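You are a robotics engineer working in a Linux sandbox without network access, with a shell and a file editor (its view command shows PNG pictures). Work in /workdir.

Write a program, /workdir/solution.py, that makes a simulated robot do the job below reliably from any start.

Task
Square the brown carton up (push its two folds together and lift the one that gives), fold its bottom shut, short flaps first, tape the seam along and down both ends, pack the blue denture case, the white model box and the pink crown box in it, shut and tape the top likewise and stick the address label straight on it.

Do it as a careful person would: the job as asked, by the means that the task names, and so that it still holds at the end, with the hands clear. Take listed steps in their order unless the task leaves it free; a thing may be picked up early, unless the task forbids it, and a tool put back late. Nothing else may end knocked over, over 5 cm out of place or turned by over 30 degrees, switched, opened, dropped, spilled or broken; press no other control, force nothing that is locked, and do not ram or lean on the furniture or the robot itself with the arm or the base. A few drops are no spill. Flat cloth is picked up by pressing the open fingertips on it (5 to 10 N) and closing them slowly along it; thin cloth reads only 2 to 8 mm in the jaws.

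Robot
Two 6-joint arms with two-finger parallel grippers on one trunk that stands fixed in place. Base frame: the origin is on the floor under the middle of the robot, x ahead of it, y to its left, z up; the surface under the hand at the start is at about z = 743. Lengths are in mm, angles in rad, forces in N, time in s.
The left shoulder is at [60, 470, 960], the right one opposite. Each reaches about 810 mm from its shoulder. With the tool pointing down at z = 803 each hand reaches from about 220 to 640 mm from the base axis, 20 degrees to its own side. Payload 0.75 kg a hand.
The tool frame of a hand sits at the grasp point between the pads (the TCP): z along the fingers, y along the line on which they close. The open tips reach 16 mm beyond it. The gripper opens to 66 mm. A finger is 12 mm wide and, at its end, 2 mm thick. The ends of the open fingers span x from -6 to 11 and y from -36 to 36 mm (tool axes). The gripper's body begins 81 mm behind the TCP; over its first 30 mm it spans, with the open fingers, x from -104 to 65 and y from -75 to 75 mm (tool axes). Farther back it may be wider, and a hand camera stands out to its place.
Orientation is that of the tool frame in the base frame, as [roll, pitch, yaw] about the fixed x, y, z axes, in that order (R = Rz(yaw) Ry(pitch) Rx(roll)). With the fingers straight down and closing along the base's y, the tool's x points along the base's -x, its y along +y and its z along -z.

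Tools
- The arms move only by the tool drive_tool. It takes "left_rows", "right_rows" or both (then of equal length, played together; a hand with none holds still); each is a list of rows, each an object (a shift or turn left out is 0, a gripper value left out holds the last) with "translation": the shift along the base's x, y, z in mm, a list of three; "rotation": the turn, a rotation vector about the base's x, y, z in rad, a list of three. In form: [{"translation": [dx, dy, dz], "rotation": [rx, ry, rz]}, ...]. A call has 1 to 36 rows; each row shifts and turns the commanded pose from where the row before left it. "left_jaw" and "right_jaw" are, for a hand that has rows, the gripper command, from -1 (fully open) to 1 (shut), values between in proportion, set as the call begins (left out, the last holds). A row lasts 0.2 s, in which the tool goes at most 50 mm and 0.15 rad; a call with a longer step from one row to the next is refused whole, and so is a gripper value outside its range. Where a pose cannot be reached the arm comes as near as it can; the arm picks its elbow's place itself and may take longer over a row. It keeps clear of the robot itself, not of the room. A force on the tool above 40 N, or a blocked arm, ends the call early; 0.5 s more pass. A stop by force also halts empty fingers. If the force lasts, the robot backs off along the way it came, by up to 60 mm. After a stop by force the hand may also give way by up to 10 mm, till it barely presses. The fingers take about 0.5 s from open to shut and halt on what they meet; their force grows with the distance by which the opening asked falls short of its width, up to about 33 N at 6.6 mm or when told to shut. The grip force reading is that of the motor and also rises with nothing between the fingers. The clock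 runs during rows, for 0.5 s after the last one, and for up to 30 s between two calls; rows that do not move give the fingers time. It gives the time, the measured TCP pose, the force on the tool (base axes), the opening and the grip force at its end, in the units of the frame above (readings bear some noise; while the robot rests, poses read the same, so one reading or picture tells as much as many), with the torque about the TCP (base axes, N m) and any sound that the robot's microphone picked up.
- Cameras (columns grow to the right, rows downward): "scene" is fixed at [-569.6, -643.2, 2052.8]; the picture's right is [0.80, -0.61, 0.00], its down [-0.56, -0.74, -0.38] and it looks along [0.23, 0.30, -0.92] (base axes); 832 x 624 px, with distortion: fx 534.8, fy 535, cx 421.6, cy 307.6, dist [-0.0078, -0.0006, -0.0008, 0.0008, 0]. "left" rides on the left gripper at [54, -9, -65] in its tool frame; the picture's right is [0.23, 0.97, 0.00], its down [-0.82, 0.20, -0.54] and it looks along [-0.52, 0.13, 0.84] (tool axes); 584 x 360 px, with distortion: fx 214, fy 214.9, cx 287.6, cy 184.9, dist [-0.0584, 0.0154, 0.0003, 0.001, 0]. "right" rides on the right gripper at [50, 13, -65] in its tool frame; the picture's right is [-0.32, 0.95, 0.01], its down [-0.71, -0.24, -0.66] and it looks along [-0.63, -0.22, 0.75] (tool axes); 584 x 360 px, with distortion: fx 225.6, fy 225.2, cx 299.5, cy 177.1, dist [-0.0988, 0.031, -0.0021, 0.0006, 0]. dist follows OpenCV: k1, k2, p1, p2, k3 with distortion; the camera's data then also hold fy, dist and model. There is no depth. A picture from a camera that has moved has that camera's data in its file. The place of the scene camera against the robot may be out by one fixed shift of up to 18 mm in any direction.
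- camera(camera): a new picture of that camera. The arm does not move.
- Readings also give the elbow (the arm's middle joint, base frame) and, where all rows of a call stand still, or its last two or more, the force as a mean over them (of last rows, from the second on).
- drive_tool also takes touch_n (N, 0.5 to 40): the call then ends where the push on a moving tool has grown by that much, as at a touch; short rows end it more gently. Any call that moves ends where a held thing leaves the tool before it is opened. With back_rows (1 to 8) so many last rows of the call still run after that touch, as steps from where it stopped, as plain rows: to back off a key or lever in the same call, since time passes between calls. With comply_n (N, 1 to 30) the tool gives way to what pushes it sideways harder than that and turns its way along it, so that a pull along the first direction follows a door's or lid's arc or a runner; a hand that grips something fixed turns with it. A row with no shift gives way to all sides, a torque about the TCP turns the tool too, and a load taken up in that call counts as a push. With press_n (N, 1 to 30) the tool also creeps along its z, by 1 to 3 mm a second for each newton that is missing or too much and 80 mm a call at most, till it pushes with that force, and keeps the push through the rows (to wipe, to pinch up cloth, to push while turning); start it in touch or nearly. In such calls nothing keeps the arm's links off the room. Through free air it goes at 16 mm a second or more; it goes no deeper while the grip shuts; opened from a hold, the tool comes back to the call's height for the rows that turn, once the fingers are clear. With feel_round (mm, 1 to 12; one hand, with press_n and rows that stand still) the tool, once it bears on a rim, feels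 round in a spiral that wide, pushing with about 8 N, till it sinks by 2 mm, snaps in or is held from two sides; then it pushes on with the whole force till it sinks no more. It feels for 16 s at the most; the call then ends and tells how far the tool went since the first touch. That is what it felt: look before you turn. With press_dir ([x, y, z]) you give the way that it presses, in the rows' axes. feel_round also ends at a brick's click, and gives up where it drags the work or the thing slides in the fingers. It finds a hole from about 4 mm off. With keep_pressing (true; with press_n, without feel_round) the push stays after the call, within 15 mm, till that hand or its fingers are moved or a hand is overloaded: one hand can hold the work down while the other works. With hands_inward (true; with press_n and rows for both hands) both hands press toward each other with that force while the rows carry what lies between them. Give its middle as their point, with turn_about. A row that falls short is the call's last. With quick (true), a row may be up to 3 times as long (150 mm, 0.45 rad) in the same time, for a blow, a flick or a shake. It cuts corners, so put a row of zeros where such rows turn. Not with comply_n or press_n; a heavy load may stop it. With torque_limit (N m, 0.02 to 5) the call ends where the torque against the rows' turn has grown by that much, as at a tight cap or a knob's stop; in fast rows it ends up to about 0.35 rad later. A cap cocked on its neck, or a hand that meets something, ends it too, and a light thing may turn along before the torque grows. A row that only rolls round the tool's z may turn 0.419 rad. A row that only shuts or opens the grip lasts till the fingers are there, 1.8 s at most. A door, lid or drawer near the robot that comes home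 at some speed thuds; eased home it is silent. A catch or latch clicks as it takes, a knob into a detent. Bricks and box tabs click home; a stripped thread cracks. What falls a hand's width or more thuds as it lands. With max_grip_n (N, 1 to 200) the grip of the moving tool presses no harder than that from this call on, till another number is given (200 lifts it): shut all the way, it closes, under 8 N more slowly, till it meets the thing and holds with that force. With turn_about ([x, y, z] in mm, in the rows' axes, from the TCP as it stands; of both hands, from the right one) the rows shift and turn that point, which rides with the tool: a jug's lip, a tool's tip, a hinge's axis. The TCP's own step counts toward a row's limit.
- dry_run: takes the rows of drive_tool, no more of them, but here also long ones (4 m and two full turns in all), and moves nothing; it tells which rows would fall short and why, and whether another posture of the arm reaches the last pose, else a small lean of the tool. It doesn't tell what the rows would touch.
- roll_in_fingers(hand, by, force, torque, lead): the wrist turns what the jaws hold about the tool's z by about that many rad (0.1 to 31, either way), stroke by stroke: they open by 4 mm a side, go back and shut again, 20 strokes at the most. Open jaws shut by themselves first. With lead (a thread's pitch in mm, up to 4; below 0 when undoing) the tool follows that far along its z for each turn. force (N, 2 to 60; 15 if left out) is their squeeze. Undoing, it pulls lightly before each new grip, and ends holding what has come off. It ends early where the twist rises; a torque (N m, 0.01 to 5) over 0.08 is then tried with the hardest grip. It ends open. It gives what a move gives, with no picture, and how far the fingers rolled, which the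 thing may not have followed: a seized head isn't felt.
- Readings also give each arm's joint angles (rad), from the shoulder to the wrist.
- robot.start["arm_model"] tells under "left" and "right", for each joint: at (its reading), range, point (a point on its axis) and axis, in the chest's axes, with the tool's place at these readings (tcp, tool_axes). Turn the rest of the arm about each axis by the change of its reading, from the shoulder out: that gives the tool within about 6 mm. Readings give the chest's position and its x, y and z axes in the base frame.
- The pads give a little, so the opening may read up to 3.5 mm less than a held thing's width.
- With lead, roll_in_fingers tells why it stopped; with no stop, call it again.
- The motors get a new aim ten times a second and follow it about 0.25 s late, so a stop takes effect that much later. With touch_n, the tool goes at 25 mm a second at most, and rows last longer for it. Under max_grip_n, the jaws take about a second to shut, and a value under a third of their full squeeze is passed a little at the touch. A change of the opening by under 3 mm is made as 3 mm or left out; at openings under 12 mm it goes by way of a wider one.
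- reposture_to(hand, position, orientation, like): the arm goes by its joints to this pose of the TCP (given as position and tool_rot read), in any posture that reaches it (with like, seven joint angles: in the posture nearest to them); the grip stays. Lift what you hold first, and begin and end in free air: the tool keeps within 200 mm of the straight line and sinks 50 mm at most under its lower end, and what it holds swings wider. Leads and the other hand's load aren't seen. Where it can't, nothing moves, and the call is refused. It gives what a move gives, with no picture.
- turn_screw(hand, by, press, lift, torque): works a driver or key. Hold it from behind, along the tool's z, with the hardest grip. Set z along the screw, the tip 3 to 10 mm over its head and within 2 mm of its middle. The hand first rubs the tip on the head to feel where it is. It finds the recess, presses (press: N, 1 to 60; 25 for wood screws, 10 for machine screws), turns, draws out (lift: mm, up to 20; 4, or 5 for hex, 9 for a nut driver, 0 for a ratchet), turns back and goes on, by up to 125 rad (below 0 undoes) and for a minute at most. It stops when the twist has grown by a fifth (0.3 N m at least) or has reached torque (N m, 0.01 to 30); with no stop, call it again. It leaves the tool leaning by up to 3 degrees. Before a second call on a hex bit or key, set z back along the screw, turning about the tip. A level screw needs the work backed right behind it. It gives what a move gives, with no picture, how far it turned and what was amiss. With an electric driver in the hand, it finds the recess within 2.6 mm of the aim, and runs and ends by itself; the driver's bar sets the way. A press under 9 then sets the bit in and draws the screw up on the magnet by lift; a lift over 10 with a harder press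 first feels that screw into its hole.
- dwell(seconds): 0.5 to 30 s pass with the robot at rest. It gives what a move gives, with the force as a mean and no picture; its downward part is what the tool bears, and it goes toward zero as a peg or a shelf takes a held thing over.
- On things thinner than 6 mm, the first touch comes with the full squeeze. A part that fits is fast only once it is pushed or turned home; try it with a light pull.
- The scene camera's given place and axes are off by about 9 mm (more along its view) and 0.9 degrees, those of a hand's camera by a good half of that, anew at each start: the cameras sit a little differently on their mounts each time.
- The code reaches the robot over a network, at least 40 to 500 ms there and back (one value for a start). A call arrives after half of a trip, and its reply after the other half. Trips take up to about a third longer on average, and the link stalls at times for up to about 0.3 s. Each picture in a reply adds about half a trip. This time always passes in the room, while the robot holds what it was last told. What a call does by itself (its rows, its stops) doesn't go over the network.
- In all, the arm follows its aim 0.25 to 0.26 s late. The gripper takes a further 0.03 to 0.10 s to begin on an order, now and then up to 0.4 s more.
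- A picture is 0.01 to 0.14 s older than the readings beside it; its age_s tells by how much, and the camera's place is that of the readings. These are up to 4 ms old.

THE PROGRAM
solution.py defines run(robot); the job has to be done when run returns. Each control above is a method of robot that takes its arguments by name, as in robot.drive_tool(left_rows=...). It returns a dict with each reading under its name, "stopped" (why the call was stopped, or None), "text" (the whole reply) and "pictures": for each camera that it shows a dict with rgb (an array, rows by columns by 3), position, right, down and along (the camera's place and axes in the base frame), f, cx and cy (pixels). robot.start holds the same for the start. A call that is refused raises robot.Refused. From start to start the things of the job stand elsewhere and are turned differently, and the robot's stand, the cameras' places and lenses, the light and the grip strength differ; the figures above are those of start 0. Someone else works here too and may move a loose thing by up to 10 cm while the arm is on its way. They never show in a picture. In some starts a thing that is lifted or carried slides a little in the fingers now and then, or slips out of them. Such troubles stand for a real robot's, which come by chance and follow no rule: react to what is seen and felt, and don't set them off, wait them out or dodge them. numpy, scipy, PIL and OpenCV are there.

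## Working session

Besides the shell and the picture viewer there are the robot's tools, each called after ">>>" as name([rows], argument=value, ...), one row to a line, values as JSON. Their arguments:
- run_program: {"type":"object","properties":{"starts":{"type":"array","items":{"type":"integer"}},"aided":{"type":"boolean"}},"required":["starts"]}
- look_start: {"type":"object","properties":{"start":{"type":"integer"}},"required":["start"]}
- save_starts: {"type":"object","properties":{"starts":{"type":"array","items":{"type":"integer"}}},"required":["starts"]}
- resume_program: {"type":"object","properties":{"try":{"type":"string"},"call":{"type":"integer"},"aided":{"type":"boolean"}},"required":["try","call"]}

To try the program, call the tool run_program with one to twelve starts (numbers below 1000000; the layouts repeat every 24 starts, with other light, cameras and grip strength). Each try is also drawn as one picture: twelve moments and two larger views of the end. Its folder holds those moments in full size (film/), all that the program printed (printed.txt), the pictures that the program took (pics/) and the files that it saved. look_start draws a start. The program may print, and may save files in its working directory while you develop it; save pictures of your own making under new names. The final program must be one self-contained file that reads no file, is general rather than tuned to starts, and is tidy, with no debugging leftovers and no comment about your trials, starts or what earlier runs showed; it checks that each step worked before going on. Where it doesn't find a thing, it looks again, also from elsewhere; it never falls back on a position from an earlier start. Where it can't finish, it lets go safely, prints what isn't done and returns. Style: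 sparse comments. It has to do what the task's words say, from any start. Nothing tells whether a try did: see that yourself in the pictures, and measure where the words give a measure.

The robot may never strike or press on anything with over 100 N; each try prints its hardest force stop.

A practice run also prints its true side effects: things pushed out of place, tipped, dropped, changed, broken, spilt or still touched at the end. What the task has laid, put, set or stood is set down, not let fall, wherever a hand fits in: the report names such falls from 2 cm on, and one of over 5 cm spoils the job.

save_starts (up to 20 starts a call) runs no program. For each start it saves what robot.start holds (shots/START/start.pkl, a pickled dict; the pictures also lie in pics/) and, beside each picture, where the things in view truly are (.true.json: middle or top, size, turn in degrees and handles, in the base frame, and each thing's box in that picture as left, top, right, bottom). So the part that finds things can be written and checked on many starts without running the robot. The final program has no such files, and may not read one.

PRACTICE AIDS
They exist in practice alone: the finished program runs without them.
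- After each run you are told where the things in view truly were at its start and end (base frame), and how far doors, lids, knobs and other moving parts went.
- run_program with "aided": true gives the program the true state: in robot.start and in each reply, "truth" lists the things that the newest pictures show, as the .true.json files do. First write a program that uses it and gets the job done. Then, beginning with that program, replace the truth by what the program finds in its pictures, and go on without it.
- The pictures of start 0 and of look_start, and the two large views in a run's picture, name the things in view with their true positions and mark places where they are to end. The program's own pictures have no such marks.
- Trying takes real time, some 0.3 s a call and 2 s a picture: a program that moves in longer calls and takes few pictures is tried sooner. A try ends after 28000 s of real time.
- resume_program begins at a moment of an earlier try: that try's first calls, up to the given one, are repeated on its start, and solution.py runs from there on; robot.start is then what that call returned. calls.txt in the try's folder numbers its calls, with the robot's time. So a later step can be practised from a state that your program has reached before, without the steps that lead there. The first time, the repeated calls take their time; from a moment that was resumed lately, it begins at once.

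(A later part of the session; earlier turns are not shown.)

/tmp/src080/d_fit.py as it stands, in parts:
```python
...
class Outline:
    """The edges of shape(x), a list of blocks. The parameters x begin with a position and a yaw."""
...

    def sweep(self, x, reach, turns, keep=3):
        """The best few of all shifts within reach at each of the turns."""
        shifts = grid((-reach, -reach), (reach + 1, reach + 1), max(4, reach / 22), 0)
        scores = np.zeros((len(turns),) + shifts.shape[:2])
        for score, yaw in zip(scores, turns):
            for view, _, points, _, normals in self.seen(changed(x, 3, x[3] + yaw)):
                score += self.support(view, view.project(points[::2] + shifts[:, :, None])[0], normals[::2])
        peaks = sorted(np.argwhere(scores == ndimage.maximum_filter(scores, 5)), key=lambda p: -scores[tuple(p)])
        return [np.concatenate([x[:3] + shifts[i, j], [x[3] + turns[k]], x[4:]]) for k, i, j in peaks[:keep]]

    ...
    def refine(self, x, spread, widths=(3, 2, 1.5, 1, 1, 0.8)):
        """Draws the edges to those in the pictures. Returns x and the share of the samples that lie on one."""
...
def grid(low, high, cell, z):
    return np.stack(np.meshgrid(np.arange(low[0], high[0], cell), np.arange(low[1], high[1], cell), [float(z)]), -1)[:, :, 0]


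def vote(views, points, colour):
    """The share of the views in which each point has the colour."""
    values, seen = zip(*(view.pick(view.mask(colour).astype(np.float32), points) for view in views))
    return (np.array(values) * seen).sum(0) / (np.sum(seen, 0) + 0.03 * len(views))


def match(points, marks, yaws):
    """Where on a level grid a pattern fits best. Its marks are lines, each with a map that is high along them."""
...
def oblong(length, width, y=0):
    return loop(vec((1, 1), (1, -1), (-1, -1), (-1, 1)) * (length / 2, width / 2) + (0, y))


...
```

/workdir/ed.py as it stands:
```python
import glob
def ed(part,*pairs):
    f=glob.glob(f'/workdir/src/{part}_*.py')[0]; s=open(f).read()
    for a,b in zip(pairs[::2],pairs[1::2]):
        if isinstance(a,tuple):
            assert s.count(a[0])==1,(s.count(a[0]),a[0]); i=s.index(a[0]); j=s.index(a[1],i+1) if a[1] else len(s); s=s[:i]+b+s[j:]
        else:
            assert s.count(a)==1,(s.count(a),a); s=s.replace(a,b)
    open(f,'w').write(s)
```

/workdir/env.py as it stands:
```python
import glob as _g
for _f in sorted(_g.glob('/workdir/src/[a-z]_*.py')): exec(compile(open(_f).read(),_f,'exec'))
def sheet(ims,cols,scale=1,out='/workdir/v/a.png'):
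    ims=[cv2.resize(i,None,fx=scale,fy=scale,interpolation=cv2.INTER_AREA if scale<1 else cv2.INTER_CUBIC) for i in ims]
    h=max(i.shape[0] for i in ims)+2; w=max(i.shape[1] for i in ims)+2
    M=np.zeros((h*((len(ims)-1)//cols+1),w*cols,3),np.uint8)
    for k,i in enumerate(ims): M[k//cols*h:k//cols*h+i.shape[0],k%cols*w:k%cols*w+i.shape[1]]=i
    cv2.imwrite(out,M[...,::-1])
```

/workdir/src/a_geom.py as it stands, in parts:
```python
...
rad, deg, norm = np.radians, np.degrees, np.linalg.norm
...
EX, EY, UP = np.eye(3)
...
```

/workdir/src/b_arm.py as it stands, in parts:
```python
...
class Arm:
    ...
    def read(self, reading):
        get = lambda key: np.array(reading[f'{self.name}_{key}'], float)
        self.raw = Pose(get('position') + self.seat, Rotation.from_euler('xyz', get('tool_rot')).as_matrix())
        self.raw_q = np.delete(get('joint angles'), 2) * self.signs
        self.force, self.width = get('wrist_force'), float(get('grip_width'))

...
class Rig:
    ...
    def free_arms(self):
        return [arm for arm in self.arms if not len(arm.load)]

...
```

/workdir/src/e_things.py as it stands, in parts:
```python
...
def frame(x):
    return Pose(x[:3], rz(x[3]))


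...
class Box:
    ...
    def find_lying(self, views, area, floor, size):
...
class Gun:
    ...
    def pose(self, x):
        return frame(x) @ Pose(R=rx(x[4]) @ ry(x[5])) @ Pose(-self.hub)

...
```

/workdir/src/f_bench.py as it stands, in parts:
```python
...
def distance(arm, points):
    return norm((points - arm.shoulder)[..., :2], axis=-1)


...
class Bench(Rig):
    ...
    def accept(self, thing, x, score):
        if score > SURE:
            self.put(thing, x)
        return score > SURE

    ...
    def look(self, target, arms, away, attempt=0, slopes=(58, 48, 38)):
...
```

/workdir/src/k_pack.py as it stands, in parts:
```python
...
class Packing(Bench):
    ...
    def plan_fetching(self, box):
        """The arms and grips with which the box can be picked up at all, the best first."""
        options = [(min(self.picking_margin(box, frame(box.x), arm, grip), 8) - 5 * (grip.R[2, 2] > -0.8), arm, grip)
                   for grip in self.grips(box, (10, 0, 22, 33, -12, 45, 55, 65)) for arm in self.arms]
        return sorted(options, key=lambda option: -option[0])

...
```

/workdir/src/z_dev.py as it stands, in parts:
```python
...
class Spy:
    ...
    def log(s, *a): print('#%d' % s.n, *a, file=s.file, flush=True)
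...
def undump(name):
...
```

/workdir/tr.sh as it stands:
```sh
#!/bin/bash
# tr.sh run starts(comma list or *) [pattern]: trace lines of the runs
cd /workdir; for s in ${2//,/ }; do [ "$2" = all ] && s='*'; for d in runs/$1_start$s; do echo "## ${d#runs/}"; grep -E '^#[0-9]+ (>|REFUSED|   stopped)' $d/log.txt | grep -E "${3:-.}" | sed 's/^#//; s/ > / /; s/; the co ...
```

View /workdir/v/a.png

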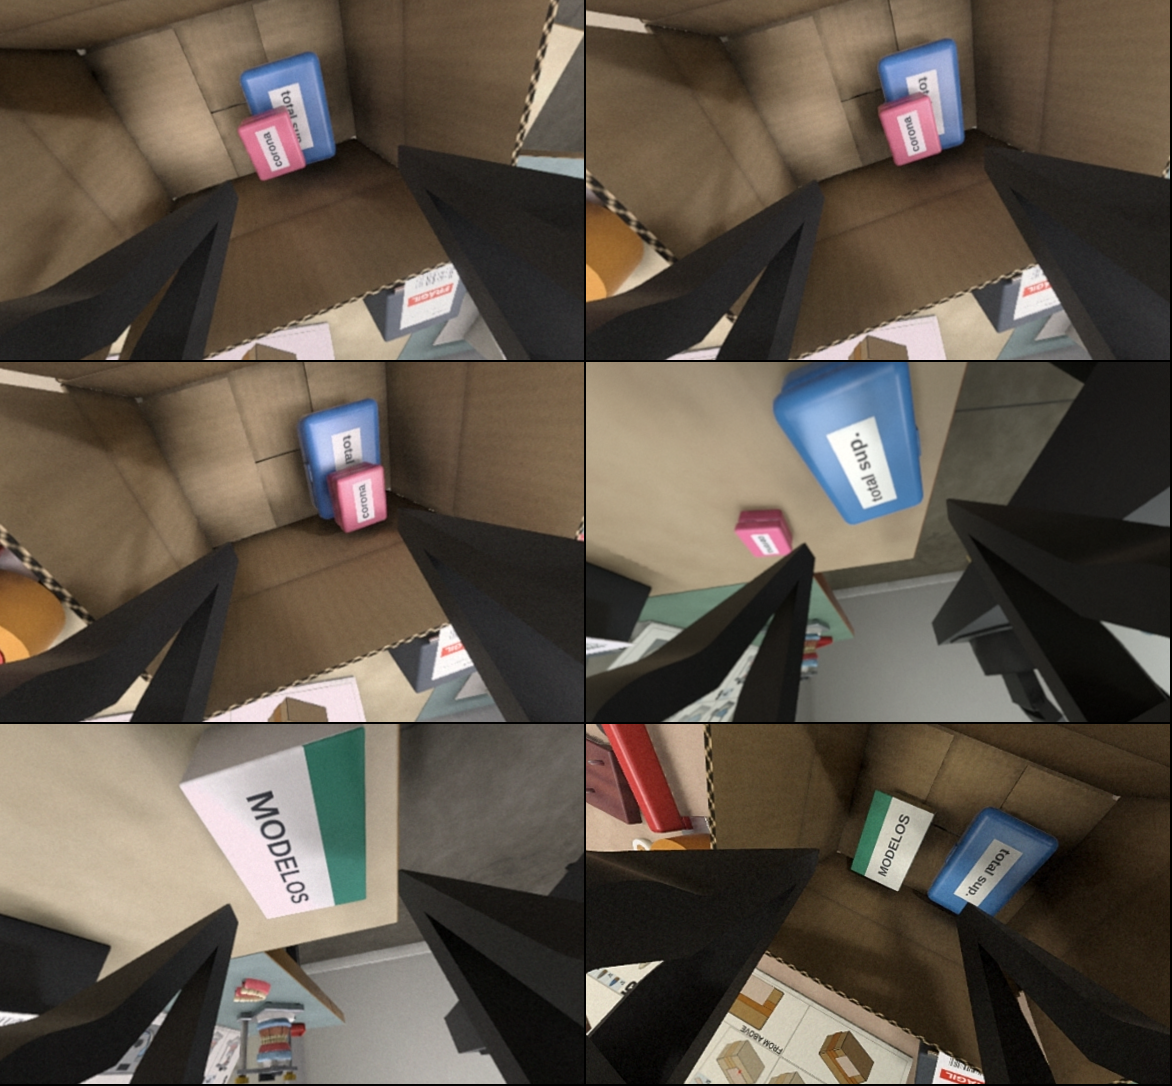

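```bash
cd /workdir && cat > t15.py <<'E'
exec(open('t1.py').read())
import re,glob
from multiprocessing import Pool
cases=[]
for d in sorted(glob.glob('runs/08[23]_*')):
    last=''
    for l in open(d+'/log.txt'):
        m=re.match(r'#(\d+) > see (blue|white|pink|tape) ',l)
        if m and last in('pick_up','take_gun'): cases.append((d,int(m[1]),m[2]))
        m=re.match(r'#\d+ (\w+):\d+',l)
        if m: last=m[1]
def f(c):
    d,n,k=c
    job,v,T=undump('%s/v%d.pkl'%(d,n))
    th=[t for t in job.boxes+[job.gun] if t.name.startswith(k)][0]
    O=Outline(th.blocks,th.x,v,step=4)
    x0,s0=O.refine(th.x,(2,2,0,2),(4,3,2,1.5,1))
    t=time.time()
    g=O.sweep(th.x,9,range(-4,5,2),cell=1.5)
    x1,s1=max((O.refine(x,(2,2,0,2),(4,3,2,1.5,1)) for x in [th.x]+g),key=lambda f:f[1])
    x2,s2=max((O.refine(x,(2,2,1,2),(4,3,2,1.5,1)) for x in [th.x]+g),key=lambda f:f[1])
    return '%s %d %s old %.2f %s | %.2f %s | %.2f %s %.1fs'%(d[5:],n,k,s0,(x0-th.x)[[0,1,3]].round(),s1,(x1-th.x)[[0,1,3]].round(),s2,(x2-th.x)[:4].round(),time.time()-t),s0,s1,s2,norm((x1-x0)[:2])
with Pool(6) as p: R=p.map(f,cases)
print(len(R),np.mean([r[1:] for r in R],0)*100)
for r in R:
    if r[1]<.5 or r[4]>2: print(r[0])
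E
sed -i 's/def sweep(self, x, reach, turns, keep=3):/def sweep(self, x, reach, turns, cell=4):/; s/max(4, reach \/ 22), 0)/max(cell, reach \/ 22), 0)/; s/for k, i, j in peaks\[:keep\]\]/for k, i, j in peaks[:3]]/' src/d_fit.py; grep -n "sweep(" src/*.py | cut -c1-170; export OMP_NUM_THREADS=1; nproc; time python3 t15.py
```

```text
src/d_fit.py:37:    def sweep(self, x, reach, turns, cell=4):
src/e_things.py:57:                 else self.fit(outline, outline.sweep(self.x, 44, range(-15, 16, 3))))
src/e_things.py:61:                   for x in outline.sweep(changed(self.x, 4, skew), 140, range(-48, 49, 6))]
src/e_things.py:128:        x, share = outline.refine(outline.sweep(x, 4, range(-12, 13, 4))[0], (5, 5, 0.3, 6, 3, 2, 2), (2, 1.5, 1, 0.8, 0.8))
src/e_things.py:182:            x, share = outline.refine(outline.sweep(x, 8, range(-12, 13, 2))[0], (5, 5, 2, 4) + (4, 4) * self.tumbled)
1
379 [ 75.1  79.8  84.  138. ]
082_start25 288 tape old 0.72 [-0.  1.  0.] | 0.75 [4. 1. 0.] | 0.75 [4. 1. 0. 0.] 0.5s
082_start25 291 tape old 0.73 [ 1. -0. -0.] | 0.80 [ 6.  0. -0.] | 0.83 [ 7.  0. -0. -0.] 0.4s
082_start27 289 tape old 0.68 [-0.  0. -0.] | 0.77 [ 4.  1. -0.] | 0.79 [-0.  0.  1. -0.] 0.3s
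082_start27 292 tape old 0.68 [ 0.  0. -0.] | 0.72 [ 4.  1. -0.] | 0.73 [ 0.  0.  1. -0.] 0.4s
082_start27 808 tape old 0.50 [ 1.  1. -0.] | 0.64 [ 4.  2. -0.] | 0.72 [ 3.  2.  1. -0.] 0.6s
082_start27 811 tape old 0.61 [ 1. -0. -0.] | 0.63 [ 3.  0. -0.] | 0.76 [ 2.  0.  1. -0.] 0.4s
082_start28 335 tape old 0.56 [ 3. -3. -1.] | 0.77 [ 5. -5. -3.] | 0.78 [ 5. -5.  0. -3.] 0.4s
082_start28 814 tape old 0.68 [1. 1. 0.] | 0.69 [5. 4. 1.] | 0.84 [-0.  1.  2.  0.] 0.5s
082_start28 817 tape old 0.69 [ 0. -0. -0.] | 0.79 [4. 1. 0.] | 0.85 [-0.  0.  2.  0.] 0.5s
082_start29 299 tape old 0.65 [0. 0. 0.] | 0.65 [-3.  2.  2.] | 0.73 [ 3.  1. -1. -0.] 0.4s
082_start29 495 blue old 0.11 [ 0. -0. -1.] | 0.12 [10. -3. -1.] | 0.12 [10. -3.  0. -1.] 0.2s
082_start29 853 tape old 0.33 [ 4.  0. -0.] | 0.68 [ 7. -1.  3.] | 0.70 [ 6. -1.  0.  3.] 0.3s
082_start30 595 blue old 0.47 [-1. -1. -1.] | 0.52 [-1. -1.  1.] | 0.87 [-2.  1.  3. -0.] 0.2s
082_start30 599 blue old 0.48 [ 0. -1. -1.] | 0.53 [ 2. -9. -3.] | 0.86 [-1.  1.  3. -1.] 0.2s
082_start30 789 tape old 0.59 [1. 1. 0.] | 0.71 [3. 2. 0.] | 0.72 [3. 2. 1. 0.] 0.5s
082_start30 792 tape old 0.60 [ 1. -0. -0.] | 0.68 [ 9. -0. -0.] | 0.68 [ 9. -0. -0. -0.] 0.4s
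082_start33 287 tape old 0.32 [-3. -3. -0.] | 0.80 [ -3. -10.   1.] | 0.85 [-2. -9. -1.  1.] 0.4s
082_start33 866 tape old 0.78 [5. 4. 0.] | 0.81 [ 8.  4. -0.] | 0.83 [6. 4. 1. 0.] 0.4s
082_start34 297 tape old 0.40 [ 0. -1. -0.] | 0.68 [  4. -10.  -1.] | 0.67 [  4. -10.  -0.  -1.] 0.4s
082_start34 320 tape old 0.65 [ 2.  1. -0.] | 0.67 [ 6.  4. -0.] | 0.65 [ 6.  4. -0. -0.] 0.4s
082_start34 717 tape old 0.59 [1. 2. 0.] | 0.63 [4. 3. 0.] | 0.64 [ 4.  3. -0.  0.] 0.4s
082_start34 720 tape old 0.68 [0. 0. 0.] | 0.75 [3. 2. 0.] | 0.77 [3. 2. 0. 0.] 0.4s
082_start34 853 tape old 0.58 [2. 2. 0.] | 0.62 [ 6.  4. -0.] | 0.67 [ 6.  4. -0.  0.] 0.5s
082_start46 630 tape old 0.69 [ 1.  0. -0.] | 0.76 [ 3.  1. -0.] | 0.75 [ 0.  0.  2. -0.] 0.4s
082_start46 633 tape old 0.63 [ 1. -0. -0.] | 0.67 [4. 3. 1.] | 0.72 [ 0. -0.  1.  0.] 0.5s
082_start46 755 tape old 0.66 [1. 1. 0.] | 0.77 [ 4.  2. -0.] | 0.80 [0. 1. 1. 0.] 0.4s
082_start46 758 tape old 0.61 [ 1. -0. -0.] | 0.78 [ 3.  0. -0.] | 0.79 [ 3.  0.  0. -0.] 0.5s
082_start47 449 tape old 0.39 [1. 5. 1.] | 0.70 [ 3.  7. -0.] | 0.70 [ 2.  6.  1. -0.] 0.5s
082_start47 472 tape old 0.50 [0. 5. 1.] | 0.74 [ 2.  6. -0.] | 0.73 [ 2.  5.  1. -0.] 0.5s
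082_start47 475 tape old 0.60 [1. 2. 0.] | 0.74 [ 5.  3. -1.] | 0.72 [ 4.  2.  1. -1.] 0.3s
082_start47 937 tape old 0.54 [-0.  5.  1.] | 0.73 [ 4.  7. -0.] | 0.72 [ 4.  7.  0. -0.] 0.4s
082_start47 940 tape old 0.67 [1. 2. 0.] | 0.82 [ 4.  3. -1.] | 0.81 [ 4.  3.  0. -1.] 0.3s
082_start47 1071 tape old 0.48 [-0.  5.  1.] | 0.72 [ 3.  7. -0.] | 0.69 [ 3.  7.  0. -0.] 0.5s
082_start47 1074 tape old 0.69 [ 2.  3. -0.] | 0.75 [ 4.  3. -1.] | 0.75 [ 3.  3.  0. -1.] 0.3s
082_start47 1163 tape old 0.46 [-0.  5.  1.] | 0.72 [ 3.  7. -0.] | 0.74 [ 3.  7. -0. -0.] 0.4s
082_start47 1251 tape old 0.55 [0. 5. 1.] | 0.80 [ 2.  6. -0.] | 0.78 [ 2.  6.  1. -0.] 0.3s
082_start47 1341 tape old 0.45 [0. 5. 1.] | 0.66 [ 3.  7. -0.] | 0.62 [ 3.  7.  0. -0.] 0.4s
082_start47 1344 tape old 0.56 [0. 2. 0.] | 0.74 [ 2.  2. -1.] | 0.76 [ 2.  2.  0. -1.] 0.4s
082_start47 1428 tape old 0.52 [0. 5. 1.] | 0.77 [ 2.  6. -0.] | 0.75 [ 2.  6.  1. -0.] 0.4s
082_start47 1431 tape old 0.65 [1. 2. 0.] | 0.77 [ 3.  2. -1.] | 0.77 [ 2.  2.  0. -1.] 0.5s
082_start47 1514 tape old 0.56 [-0.  5.  1.] | 0.71 [ 2.  6. -0.] | 0.69 [ 2.  5.  0. -0.] 0.4s
083_start28 280 tape old 0.80 [ 1. -0. -0.] | 0.80 [ 3.  1. -0.] | 0.82 [ 0.  0.  0. -0.] 0.4s
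083_start28 767 tape old 0.61 [ 1.  1. -0.] | 0.70 [3. 2. 0.] | 0.79 [-0.  1.  2.  0.] 0.4s
083_start28 770 tape old 0.64 [ 0. -0. -0.] | 0.70 [ 3.  1. -0.] | 0.81 [-1.  0.  2. -0.] 0.3s
083_start33 301 tape old 0.31 [-2. -3. -1.] | 0.77 [-5. -9.  2.] | 0.81 [-4. -9. -1.  2.] 0.4s
083_start33 324 tape old 0.75 [5. 4. 0.] | 0.79 [7. 5. 0.] | 0.85 [5. 4. 1. 0.] 0.3s
083_start33 637 blue old 0.43 [-2.  3. -0.] | 0.60 [-3.  3.  2.] | 0.66 [-3.  2.  2.  2.] 0.2s
083_start33 643 blue old 0.47 [-0. -0. -1.] | 0.53 [-2. -0. -4.] | 0.60 [-0. -1.  2. -1.] 0.2s
083_start33 703 pink old 0.76 [ 1.  1. -1.] | 0.86 [-3.  1. -1.] | 0.86 [-3.  1.  1. -1.] 0.2s
083_start33 709 pink old 0.84 [ 1.  0. -1.] | 0.87 [-4.  0. -0.] | 0.87 [-4.  0.  1. -0.] 0.2s
083_start33 830 tape old 0.72 [5. 3. 0.] | 0.77 [7. 4. 0.] | 0.79 [2. 2. 2. 0.] 0.4s
083_start33 972 tape old 0.76 [5. 3. 0.] | 0.82 [7. 4. 0.] | 0.86 [3. 2. 2. 0.] 0.4s
083_start33 1151 tape old 0.71 [5. 4. 0.] | 0.76 [7. 5. 0.] | 0.81 [6. 4. 1. 0.] 0.2s
083_start34 297 tape old 0.41 [ 1. -0. -0.] | 0.58 [  7. -11.  -1.] | 0.60 [  7. -11.  -1.  -1.] 0.4s
083_start34 300 tape old 0.50 [0. 0. 0.] | 0.64 [  7. -11.  -1.] | 0.66 [  7. -11.  -0.  -1.] 0.5s
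083_start34 731 tape old 0.59 [2. 2. 0.] | 0.59 [5. 3. 0.] | 0.58 [2. 2. 0. 0.] 0.4s
083_start34 734 tape old 0.61 [ 1.  1. -0.] | 0.75 [ 5.  3. -0.] | 0.76 [ 5.  3.  0. -0.] 0.5s
083_start46 367 tape old 0.69 [ 0.  0. -0.] | 0.71 [ 5.  1. -0.] | 0.73 [ 1.  0. -1. -0.] 0.6s
083_start46 505 tape old 0.70 [1. 1. 0.] | 0.77 [3. 1. 0.] | 0.75 [0. 1. 2. 0.] 0.4s
083_start46 508 tape old 0.70 [ 1.  0. -0.] | 0.74 [ 3.  1. -0.] | 0.80 [ 0.  0.  1. -0.] 0.3s
083_start46 607 tape old 0.61 [ 1.  1. -0.] | 0.73 [ 3.  1. -0.] | 0.72 [ 3.  1.  1. -0.] 0.3s
083_start46 610 tape old 0.60 [ 1.  0. -0.] | 0.72 [ 5.  1. -0.] | 0.75 [ 1. -0.  1. -0.] 0.4s
083_start46 720 tape old 0.57 [ 1.  0. -0.] | 0.68 [ 3.  1. -0.] | 0.77 [ 3.  1.  1. -0.] 0.4s
083_start46 723 tape old 0.59 [ 1. -0. -0.] | 0.69 [ 4.  1. -0.] | 0.75 [ 4.  1.  1. -0.] 0.4s
083_start47 271 tape old 0.61 [-1.  3.  1.] | 0.78 [ 1.  3. -0.] | 0.77 [ 2.  5. -1. -0.] 0.4s
083_start47 412 tape old 0.59 [-1.  5.  1.] | 0.77 [ 2.  6. -0.] | 0.76 [ 2.  6.  0. -0.] 0.5s
083_start47 650 white old 0.03 [1. 0. 1.] | 0.20 [ 3. -9.  1.] | 0.20 [ 3. -9. -0.  1.] 0.3s
083_start47 858 tape old 0.65 [0. 4. 1.] | 0.78 [ 2.  5. -0.] | 0.72 [ 1.  4.  1. -0.] 0.4s
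083_start47 995 tape old 0.45 [-0.  4.  1.] | 0.71 [ 2.  6. -0.] | 0.72 [ 2.  6.  0. -0.] 0.5s
083_start47 998 tape old 0.58 [0. 2. 1.] | 0.72 [ 2.  3. -1.] | 0.76 [ 2.  3.  0. -1.] 0.5s
083_start47 1099 tape old 0.62 [0. 5. 1.] | 0.70 [ 3.  7. -0.] | 0.69 [ 3.  7.  0. -0.] 0.4s
083_start47 1102 tape old 0.71 [1. 2. 0.] | 0.74 [ 3.  2. -1.] | 0.75 [ 3.  2.  0. -1.] 0.6s
083_start47 1135 tape old 0.69 [1. 4. 0.] | 0.69 [2. 6. 0.] | 0.71 [1. 3. 1. 0.] 0.5s
083_start47 1275 tape old 0.51 [-0.  5.  1.] | 0.77 [ 2.  6. -0.] | 0.70 [ 1.  5.  1. -0.] 0.5s
083_start47 1383 tape old 0.47 [-0.  5.  1.] | 0.70 [ 2.  6. -0.] | 0.72 [ 2.  6.  0. -0.] 0.3s
083_start47 1386 tape old 0.66 [1. 2. 0.] | 0.80 [ 3.  2. -1.] | 0.81 [ 3.  2.  0. -1.] 0.4s
083_start50 566 blue old 0.59 [-2.  0.  0.] | 0.77 [-2.  3. -1.] | 0.84 [-2.  2.  1. -1.] 0.2s
083_start50 570 blue old 0.53 [-0.  0. -1.] | 0.74 [-1.  3. -3.] | 0.80 [-0. -0.  3. -0.] 0.1s
083_start50 824 tape old 0.72 [ 5.  2. -0.] | 0.74 [ 8.  3. -0.] | 0.74 [ 8.  3.  1. -0.] 0.2s
083_start55 485 blue old 0.59 [ 0.  1. -0.] | 0.69 [ -5. -11.   1.] | 0.92 [ 1.  1. -1.  0.] 0.3s
083_start55 587 pink old 0.00 [-0. -0. -0.] | 0.09 [-1. -9.  4.] | 0.09 [-1. -9.  0.  4.] 0.2s
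083_start56 808 tape old 0.58 [ 4.  1. -0.] | 0.74 [ 8. -0.  2.] | 0.76 [ 8.  0. -0.  2.] 0.3s
083_start56 811 tape old 0.53 [ 2.  0. -0.] | 0.75 [ 6. -1.  2.] | 0.75 [ 6. -1.  0.  2.] 0.3s
083_start61 276 tape old 0.62 [-0. -0. -0.] | 0.72 [ 4. -2. -0.] | 0.73 [ 4. -2.  0. -0.] 0.3s
083_start61 513 blue old 0.28 [-1.  0.  1.] | 0.47 [-2.  5.  2.] | 0.50 [-2.  4.  1.  2.] 0.4s
083_start61 536 blue old 0.33 [-1. -0.  1.] | 0.57 [-2.  5.  1.] | 0.63 [-2.  4.  2.  1.] 0.4s
083_start61 559 blue old 0.28 [-1.  1.  1.] | 0.58 [-3.  4. -3.] | 0.63 [-3.  3.  1. -2.] 0.3s
083_start61 583 blue old 0.28 [-2.  0.  1.] | 0.53 [-3.  4.  2.] | 0.58 [-3.  3.  2.  1.] 0.3s
083_start61 606 blue old 0.30 [-2.  1.  1.] | 0.51 [-3.  5.  2.] | 0.64 [-3.  3.  2.  1.] 0.2s
083_start61 629 blue old 0.35 [-1. -0.  1.] | 0.54 [-3.  4.  2.] | 0.64 [-3.  4.  2.  1.] 0.2s
083_start61 653 blue old 0.29 [-1.  1.  1.] | 0.57 [-3.  3. -1.] | 0.76 [-3.  2.  2. -1.] 0.2s
083_start61 676 blue old 0.28 [-1.  1.  1.] | 0.51 [-3.  5.  0.] | 0.68 [-3.  4.  2.  0.] 0.2s
083_start61 699 blue old 0.29 [-1.  0.  1.] | 0.55 [-3.  4. -3.] | 0.63 [-3.  4.  2.  1.] 0.1s
083_start61 722 blue old 0.27 [-1.  0.  1.] | 0.56 [-3.  4. -2.] | 0.66 [-3.  3.  2. -1.] 0.2s
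083_start61 745 blue old 0.31 [-2.  1.  1.] | 0.53 [-3.  4. -0.] | 0.67 [-3.  3.  2. -0.] 0.2s
083_start61 768 blue old 0.34 [-1.  0.  0.] | 0.51 [-3.  5.  2.] | 0.64 [-3.  3.  2.  1.] 0.1s
083_start61 791 blue old 0.33 [-1.  1.  1.] | 0.52 [-3.  5. -1.] | 0.72 [-3.  3.  2. -1.] 0.1s
083_start63 480 blue old 0.82 [ 0. -0.  0.] | 0.85 [-5. 10. -0.] | 0.92 [-1.  0.  1. -0.] 0.2s
083_start63 676 tape old 0.60 [ 1.  0. -0.] | 0.61 [ 4.  1. -0.] | 0.66 [ 3.  1.  1. -0.] 0.4s
083_start63 679 tape old 0.62 [ 0. -1. -0.] | 0.65 [ 8.  1. -0.] | 0.72 [ 2.  0.  1. -0.] 0.3s
083_start63 817 tape old 0.63 [ 2.  0. -0.] | 0.67 [ 5.  1. -0.] | 0.65 [ 5.  1.  0. -0.] 0.3s
083_start63 915 tape old 0.59 [ 1.  0. -0.] | 0.61 [2. 3. 1.] | 0.64 [ 1.  1.  2. -0.] 0.2s
083_start63 918 tape old 0.58 [ 0. -1. -0.] | 0.60 [ 2.  0. -0.] | 0.67 [ 2.  0.  1. -0.] 0.2s
083_start63 1015 tape old 0.59 [ 1. -0. -0.] | 0.64 [ 3.  0. -0.] | 0.65 [ 2.  0.  0. -0.] 0.2s
083_start65 503 blue old 0.27 [-0. -0.  0.] | 0.45 [-8. -6. -1.] | 0.47 [-8. -6.  1. -1.] 0.1s
083_start65 600 pink old 0.48 [ 1.  1. -0.] | 0.96 [-2.  4. -4.] | 0.97 [-2.  4. -1. -4.] 0.1s
083_start65 606 pink old 0.55 [ 1. -1. -3.] | 0.97 [-3.  3. -4.] | 0.99 [-3.  3. -1. -4.] 0.2s
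083_start65 675 white old 0.42 [ 0. -0.  0.] | 0.49 [-0. -4.  0.] | 0.99 [ 1.  1. -4.  0.] 0.1s
083_start65 730 white old 0.41 [ 0. -0.  0.] | 0.41 [ 0. -0.  0.] | 0.99 [ 0.  1. -4.  0.] 0.1s
083_start65 856 tape old 0.65 [ 1. -1. -0.] | 0.66 [ 4. -3. -0.] | 0.70 [ 1. -1.  1. -0.] 0.1s
083_start65 859 tape old 0.72 [-0. -1. -0.] | 0.74 [ 4. -3. -0.] | 0.75 [ 4. -3. -0. -0.] 0.4s
083_start69 350 tape old 0.46 [-0. -0. -0.] | 0.72 [ 6. -8. -3.] | 0.77 [ 6. -8. -1. -3.] 0.2s
083_start69 353 tape old 0.54 [-0. -0. -0.] | 0.77 [ 4. -8. -3.] | 0.80 [ 4. -8.  0. -3.] 0.1s
083_start69 764 tape old 0.69 [ 1. -0. -0.] | 0.72 [ 5. -0. -0.] | 0.72 [ 4. -0.  1. -0.] 0.2s
083_start69 767 tape old 0.64 [ 0. -0. -0.] | 0.67 [ 3. -0.  0.] | 0.71 [ 3. -0.  1.  0.] 0.4s
real	0m25.051s
user	0m45.271s
sys	0m3.807s
```

```bash
cd /workdir && for d in runs/07[5-9]_* runs/08[0-3]_*; do o=$(grep -h "> inside\|held up" $d/log.txt | awk '{printf "%s ", ($3=="trouble")?"HELD-"$5:$4}'); [ -n "$o" ] && echo "$o"; done | sed 's/pink pink/pink/; s/pink pink/pink/' | sort | uniq -c; ./tr.sh 083 65 | awk '$1>495 && $1<530' | cut -c1-150; cat > t16.py <<'E'
exec(open('t1.py').read())
j,v1,T=undump('runs/083_start65/v751.pkl'); job,v2,T=undump('runs/083_start65/v754.pkl')
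views=v1+v2; base=frame(job.carton.x); box=job.boxes[1]
for k,order in enumerate(([0, 1, 2], [0, 1, 2], [0, 2, 1], [1, 2, 0])):
    box.upright=not k; size=box.size[order]; floor=job.floor+7; area=(base.p-110,base.p+110)
    points, (length, width, y) = grid(*area, 2.5, floor + size[2]), box.patch * size[[0, 1, 1]] * box.upright
    body = vote(views, points, box.colour)
    parts = [(oblong(0.82 * size[0], 0.72 * size[1] - y, -y / 2), body), (oblong(*size[:2] + 20), 1 - body)]
    print(match(points, parts, range(0, 360 if y else 180, 6))[1], box.find_lying(views,area,floor,size))
E
python3 t16.py
```

```text
      1 HELD-left HELD-left HELD-left HELD-left HELD-left HELD-left 
      1 HELD-left HELD-left HELD-left blue HELD-left pink white 
      1 HELD-left HELD-left HELD-left tape 
      1 blue pink HELD-white white 
      4 blue pink white 
     24 blue white pink 
      1 white blue 
      6 white blue pink 
497 see blue 463 139 736 13 85 58 40 0.88 [([456.0, 142.0, 754.0], 13.0)]
503 see blue 462 139 736 13 85 58 40 0.27 [([428.0, 131.0, 754.0], 13.0)]
503 trouble the blue denture case is not where it was ['<lambda>', 'bring_near', 'move_box', 'pick_up', 'confirm']
510 c 362 -179 735 -70 0 -1 1 1 1 0.73 C=[425, -152, 781] y-70 t90 kb=90 lb=89 lw=90 rb=89
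516 see blue 435 128 736 12 85 58 40 0.92 [([428.0, 131.0, 754.0], 13.0)]
516 pack relay blue  left 10 [315.   5.] 13
522 see blue 435 129 736 13 85 58 40 0.87 [([428.0, 131.0, 754.0], 13.0)]
527 see blue 435 128 736 12 85 58 40 0.80 [([428.0, 131.0, 754.0], 13.0)]
0.77883714 (array([ 251.6, -294.3,  742.8,  -12. ,   78. ,   54. ,   46. ]), np.float32(0.0))
0.6203377 (array([ 385.1, -165.2,  742.8,  101.6,   77.6,   54.6,   43.8]), np.float64(0.34355828220858897))
0.6679449 (array([ 373.9, -157.9,  742.8,   19.3,   79.2,   44.6,   57.6]), np.float64(0.5066666666666667))
0.6070224 (array([ 369.3, -160.9,  742.8,   24.8,   54.1,   45.9,   79.4]), np.float64(0.5333333333333333))
```

```bash
cd /workdir && python3 - <<'E'
from ed import ed
ed('e',"        return x, min(score, share)\n\n\nclass Label","        return x, min(score if self.upright else score ** 3, share)\n\n\nclass Label")
ed('f',"""        if not self.accept(thing, *outline.refine(thing.x, (2, 2, 0, 2), (4, 3, 2, 1.5, 1))):
""","""        guesses = [thing.x] + outline.sweep(thing.x, 9, range(-4, 5, 2), 1.5)
        x, share = max((outline.refine(x, (2, 2, 1, 2), (4, 3, 2, 1.5, 1)) for x in guesses), key=lambda f: f[1])
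        if not self.accept(thing, x, share - 0.13):
""","""        views, arms = [], arms or [min(self.free_arms(), key=lambda arm: distance(arm, thing.x[:3]))]
""","""        views, place = [], thing.x[:3]
        arms = arms or [min(self.free_arms(), key=lambda arm: distance(arm, place) + norm(arm.pose.p - place))]
""","self.look(thing.x[:3] + UP * height, arms","self.look(place + UP * height, arms")
ed('k',"""            ready = [box for box in self.boxes[:2 + (self.boxes[0] in self.packed)] if box not in self.packed]
            if not ready:
                return
""","""            ready = [box for box in self.boxes if box not in self.packed]
            if not ready:
                return
            if ready[1:] and (ready[0] is self.boxes[0] or self.plan_fetching(ready[0])[0][0] >= 4):
                del ready[-1]
""")
E
./tr.sh 083 33 | awk '$1>820' | grep -v " see \| c " | cut -c1-130
```

```text
826 == keep_in_reach cpu 105
843 range 1 112 40
850 held [  1.   1.  -4. 139.  -0.   1.] 0.72 true swing 139 pry -0 h [-3. -2. 11.]
859 held [  1.   1.  -4. 137.  -1.   0.] 0.73 true swing 136 pry -1 h [-3. -2. 10.]
875 stick (22, 12, -30) 1 0
881 wall -24 1 heard: rip
893 bare -132..-112 -96..16 112..144
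893 range -1 126 24
900 held [  2.   0.  -1. 137.  -7.   2.] 0.73 true swing 137 pry -7 h [-2. -1.  8.]
917 stick (-114, -43, -5) 1 0
918 up 
922 stroke again
925 stroke again
937 held [ -3.   0.   0. 136.  -1.   1.] 0.75 true swing 136 pry -1 h [ 2. -2. 10.]
938 lay 22 [50, 66, 40]
941 REFUSED reposture_to it found no way there; nothing moved
968 bare -132..-112
983 range -1 126 24
990 held [  3.   1.  -3. 128.  -0.   1.] 0.78 true swing 128 pry -1 h [-3. -1.  9.]
1005 stick (-114, -43, -5) 1 0
1006 up 
1010 stroke again
1013 stroke again
1025 held [ -1.   0.  -1. 127.  -1.   1.] 0.74 true swing 127 pry -1 h [ 1. -1. 10.]
1034 held [ -2.   1.  -1. 138.  -0.   1.] 0.74 true swing 138 pry -1 h [ 2. -1. 11.]
1035 lay 21 [52, 68, 40]
1038 REFUSED reposture_to it found no way there; nothing moved
1065 bare -132..-112
1082 range -1 126 25
1089 held [  2.   0.  -3. 128.  -0.   1.] 0.77 true swing 128 pry -1 h [-2. -1.  9.]
1103 stick (-114, -43, -5) 1 0
1104 up heard: snap, rip, snap, rip
1107 stroke again
1110 stroke again
1122 held [ -1.   1.  -3. 131.  -0.   1.] 0.73 true swing 132 pry -1 h [ 1. -2. 11.]
1123 lay 21 [45, 61, 10]
1147 bare -132..-112
1164 range -1 126 25
1171 held [  2.   1.  -3. 128.  -0.   1.] 0.77 true swing 128 pry -1 h [-3. -1.  9.]
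1185 stick (-114, -43, -5) 1 0
1186 up heard: rip
1189 stroke again
1192 stroke again
1204 held [ -6.   0.  -3. 130.  -1.   1.] 0.7 true swing 131 pry -1 h [ 3. -1. 15.]
1205 lay 21 [44, 60, 10]
1229 bare -116..-112
1246 range -1 126 24
1253 held [ -2.   0.  -3. 131.  -0.   1.] 0.74 true swing 131 pry -0 h [ 0. -1. 12.]
1268 stick (-114, -43, -5) 1 0
1269 up 
1273 stroke again
1276 stroke again
1288 held [ -6.   1.  -2. 135.  -1.   1.] 0.73 true swing 136 pry -0 h [ 4. -2. 14.]
1289 lay 20 [49, 65, 40]
1293 REFUSED reposture_to it found no way there; nothing moved
1320 bare -116..-112
1335 range -1 126 25
1342 held [  3.   1.  -4. 127.  -0.   1.] 0.77 true swing 128 pry -1 h [-4. -1.  8.]
1357 stick (-114, -43, -5) 1 0
1358 up heard: snap, rip, snap, rip
1364 stroke again
1367 stroke again
1379 held [ -1.   1.  -3. 131.  -0.   1.] 0.75 true swing 131 pry -1 h [ 0. -1. 11.]
1380 lay 21 [45, 61, 10]
1404 bare -116..-112
1421 range -1 126 24
1428 held [  3.   1.  -2. 127.  -0.   1.] 0.78 true swing 127 pry 0 h [-3. -2.  7.]
1443 stick (-114, -43, -5) 1 0
1444 up 
1447 stroke again
1450 stroke again
1462 held [ -1.   0.  -1. 125.  -1.   1.] 0.73 true swing 125 pry -1 h [ 2. -1. 10.]
1471 held [ -1.   1.  -1. 137.  -0.   1.] 0.71 true swing 137 pry -1 h [ 2. -2. 11.]
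1472 lay 21 [51, 67, 40]
1475 REFUSED reposture_to it found no way there; nothing moved
1502 bare -116..-112
1502 FAILED tape the tape does not cover the seam ['tape:1952']
```

```bash
cd /workdir && ./tr.sh 083 47 | awk '$1>260' | grep -v " see \| c \|pack\|picked\|inside" | cut -c1-110
```

```text
267 == fold_flaps cpu 62
267 == keep_in_reach cpu 62
282 range 1 112 39
289 held [ -6.  -1.   1. 128.  -0.   1.] 0.7 true swing 129 pry -0 h [ 8. -3. 15.]
306 stick (22, 12, -30) 1 0
311 wall -24 0 heard: rip
323 bare -144..-112 -96..0 112..144
323 range -1 126 7
330 held [ -6.  -0.   0. 125.  -6.   0.] 0.65 true swing 126 pry -6 h [ 7. -3. 16.]
339 held [ -6.   1.   0. 129.  -3.  -0.] 0.62 true swing 129 pry -4 h [ 8. -4. 16.]
374 held [-23.  -1.  -0. 124.  -1.   1.] 0.7 true swing 124 pry -1 h [16. -4. 31.]
383 held [-23.   0.  -0. 136.  -1.   0.] 0.73 true swing 136 pry -1 h [21. -3. 28.]
384 lay 25 [50, 66, 10]
408 bare -144..-112 -96..-4
428 range -1 126 10
435 held [ -2.  -1.  -2. 116.  -1.   1.] 0.74 true swing 117 pry -0 h [ 2. -3. 15.]
444 held [ -1.  -0.  -4. 129.  -0.   1.] 0.68 true swing 129 pry -1 h [ 2. -3. 16.]
459 stick (-114, -43, -5) 1 0
460 up heard: rip, rip
473 held [ -6.  -1.  -3. 129.  -1.   1.] 0.71 true swing 129 pry -1 h [ 5. -3. 19.]
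482 held [ -5.  -1.  -4. 131.  -1.   1.] 0.72 true swing 131 pry -1 h [ 4. -3. 19.]
483 lay 21 [45, 61, 10]
507 bare
507 == tape cpu 72
507 turn to [ 400. -120.] -76 10
537 == lay_on_side cpu 74
537 turn to [ 400. -220.] -82 10
567 == stand_upright cpu 82
650 trouble the white model box is not where it was ['<lambda>', 'bring_near', 'move_box', 'pick_up', 'confirm
760 turn to slide [ 400. -120.] -87 -120 20
781 == keep_in_reach cpu 102
854 == fold_flaps cpu 109
854 == keep_in_reach cpu 109
871 range 1 112 40
878 held [ -2.  -0.  -2. 123.  -1.   1.] 0.76 true swing 124 pry -0 h [ 3. -3. 15.]
894 stick (22, 12, -30) 1 0
900 wall -24 -1 heard: rip
912 bare -132..-112 -96..0 112..144
912 range -1 126 8
919 held [ -2.  -1.  -2. 120.  -6.  -1.] 0.74 true swing 120 pry -6 h [ 2. -4. 14.]
928 held [ -2.   0.  -3. 131.  -2.   1.] 0.72 true swing 131 pry -1 h [ 3. -3. 15.]
943 stick (-114, -43, -5) 1 0
944 up 
956 held [-12.  -0.  -1. 130.  -1.   1.] 0.77 true swing 130 pry -1 h [10. -3. 23.]
965 held [-13.  -0.  -2. 132.  -1.   1.] 0.74 true swing 133 pry -1 h [10. -3. 23.]
966 lay 23 [46, 62, 10]
991 bare -132..-112
1009 range -1 126 8
1016 held [ -1.   0.  -2. 116.  -0.   1.] 0.8 true swing 117 pry -0 h [ 2. -3. 13.]
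1025 held [ -0.  -0.  -2. 126.  -1.   1.] 0.72 true swing 127 pry -0 h [ 2. -4. 15.]
1040 stick (-114, -43, -5) 1 0
1041 up 
1045 stroke again
1048 stroke again
1060 held [ -4.  -1.  -0. 125.  -1.   1.] 0.78 true swing 126 pry -1 h [ 6. -3. 16.]
1069 held [ -5.  -0.  -1. 134.  -1.   1.] 0.74 true swing 134 pry -1 h [ 7. -3. 17.]
1070 lay 25 [48, 64, 10]
1095 bare -132..-112
1110    stopped in row 6 (right hand): the held thing left the tool
1110 trouble a thing has slipped out of the right hand ['<lambda>', 'tape_ends', 'take_gun', 'move', 'play', '
1131 bare -132..-112
1143    stopped in row 6 (right hand): the held thing left the tool
1143 trouble a thing has slipped out of the right hand ['<lambda>', 'tape_ends', 'take_gun', 'move', 'play', '
1164 bare -132..-112
1183 range -1 126 6
1190 held [ -1.  -0.  -1. 116.  -0.   1.] 0.77 true swing 117 pry -0 h [ 2. -3. 13.]
1199 held [ -0.  -1.  -1. 126.  -1.   1.] 0.71 true swing 127 pry -1 h [ 3. -3. 14.]
1213 stick (-114, -43, -5) 1 0
1214 up 
1227 held [ -6.  -1.   0. 127.  -1.   1.] 0.76 true swing 128 pry -1 h [ 6. -3. 18.]
1236 held [ -5.  -1.  -1. 130.  -1.   1.] 0.73 true swing 131 pry -1 h [ 5. -3. 18.]
1245 held [ -6.  -0.  -3. 140.  -0.   1.] 0.71 true swing 141 pry -0 h [ 7. -4. 19.]
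1246 lay 15 [54, 70, 40]
1271 bare -132..-112
1289 range -1 126 9
1296 held [  0.  -0.  -1. 115.  -0.   1.] 0.78 true swing 115 pry -0 h [ 2. -3. 12.]
1305 held [  1.  -0.  -1. 128.  -0.   1.] 0.72 true swing 128 pry -1 h [ 3. -3. 13.]
1320 stick (-114, -43, -5) 1 0
1321 up heard: snap, rip, snap, rip
1336 held [ -4.  -0.   0. 129.  -1.   1.] 0.78 true swing 129 pry -1 h [ 6. -3. 15.]
1345 held [ -4.  -0.  -0. 130.  -1.   1.] 0.73 true swing 130 pry -1 h [ 6. -4. 15.]
1354 held [ -5.  -0.   0. 139.  -1.   1.] 0.74 true swing 139 pry -1 h [ 8. -3. 16.]
1355 lay 17 [53, 69, 40]
1379 bare -132..-112
1399 range -1 126 8
1406 held [ -3.   0.  -3. 117.  -0.   1.] 0.8 true swing 117 pry -0 h [ 2. -3. 16.]
1415 held [ -3.  -1.  -4. 130.  -1.   1.] 0.7 true swing 131 pry -1 h [ 2. -3. 18.]
1430 stick (-114, -43, -5) 1 0
1431 up heard: snap, rip
1435 stroke again
1447 held [ -7.  -0.  -3. 129.  -1.   1.] 0.77 true swing 129 pry -1 h [ 6. -3. 20.]
1456 held [ -7.  -1.  -3. 132.  -1.   1.] 0.7 true swing 133 pry -1 h [ 5. -4. 21.]
1457 lay 22 [46, 62, 10]
1461    stopped in row 7 (right hand): the held thing left the tool
1461 trouble a thing has slipped out of the right hand ['lay_gun', 'move', 'play', 'note', 'note']
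1515 bare -132..-112
1515 FAILED tape the tape does not cover the seam ['tape:1952']
```

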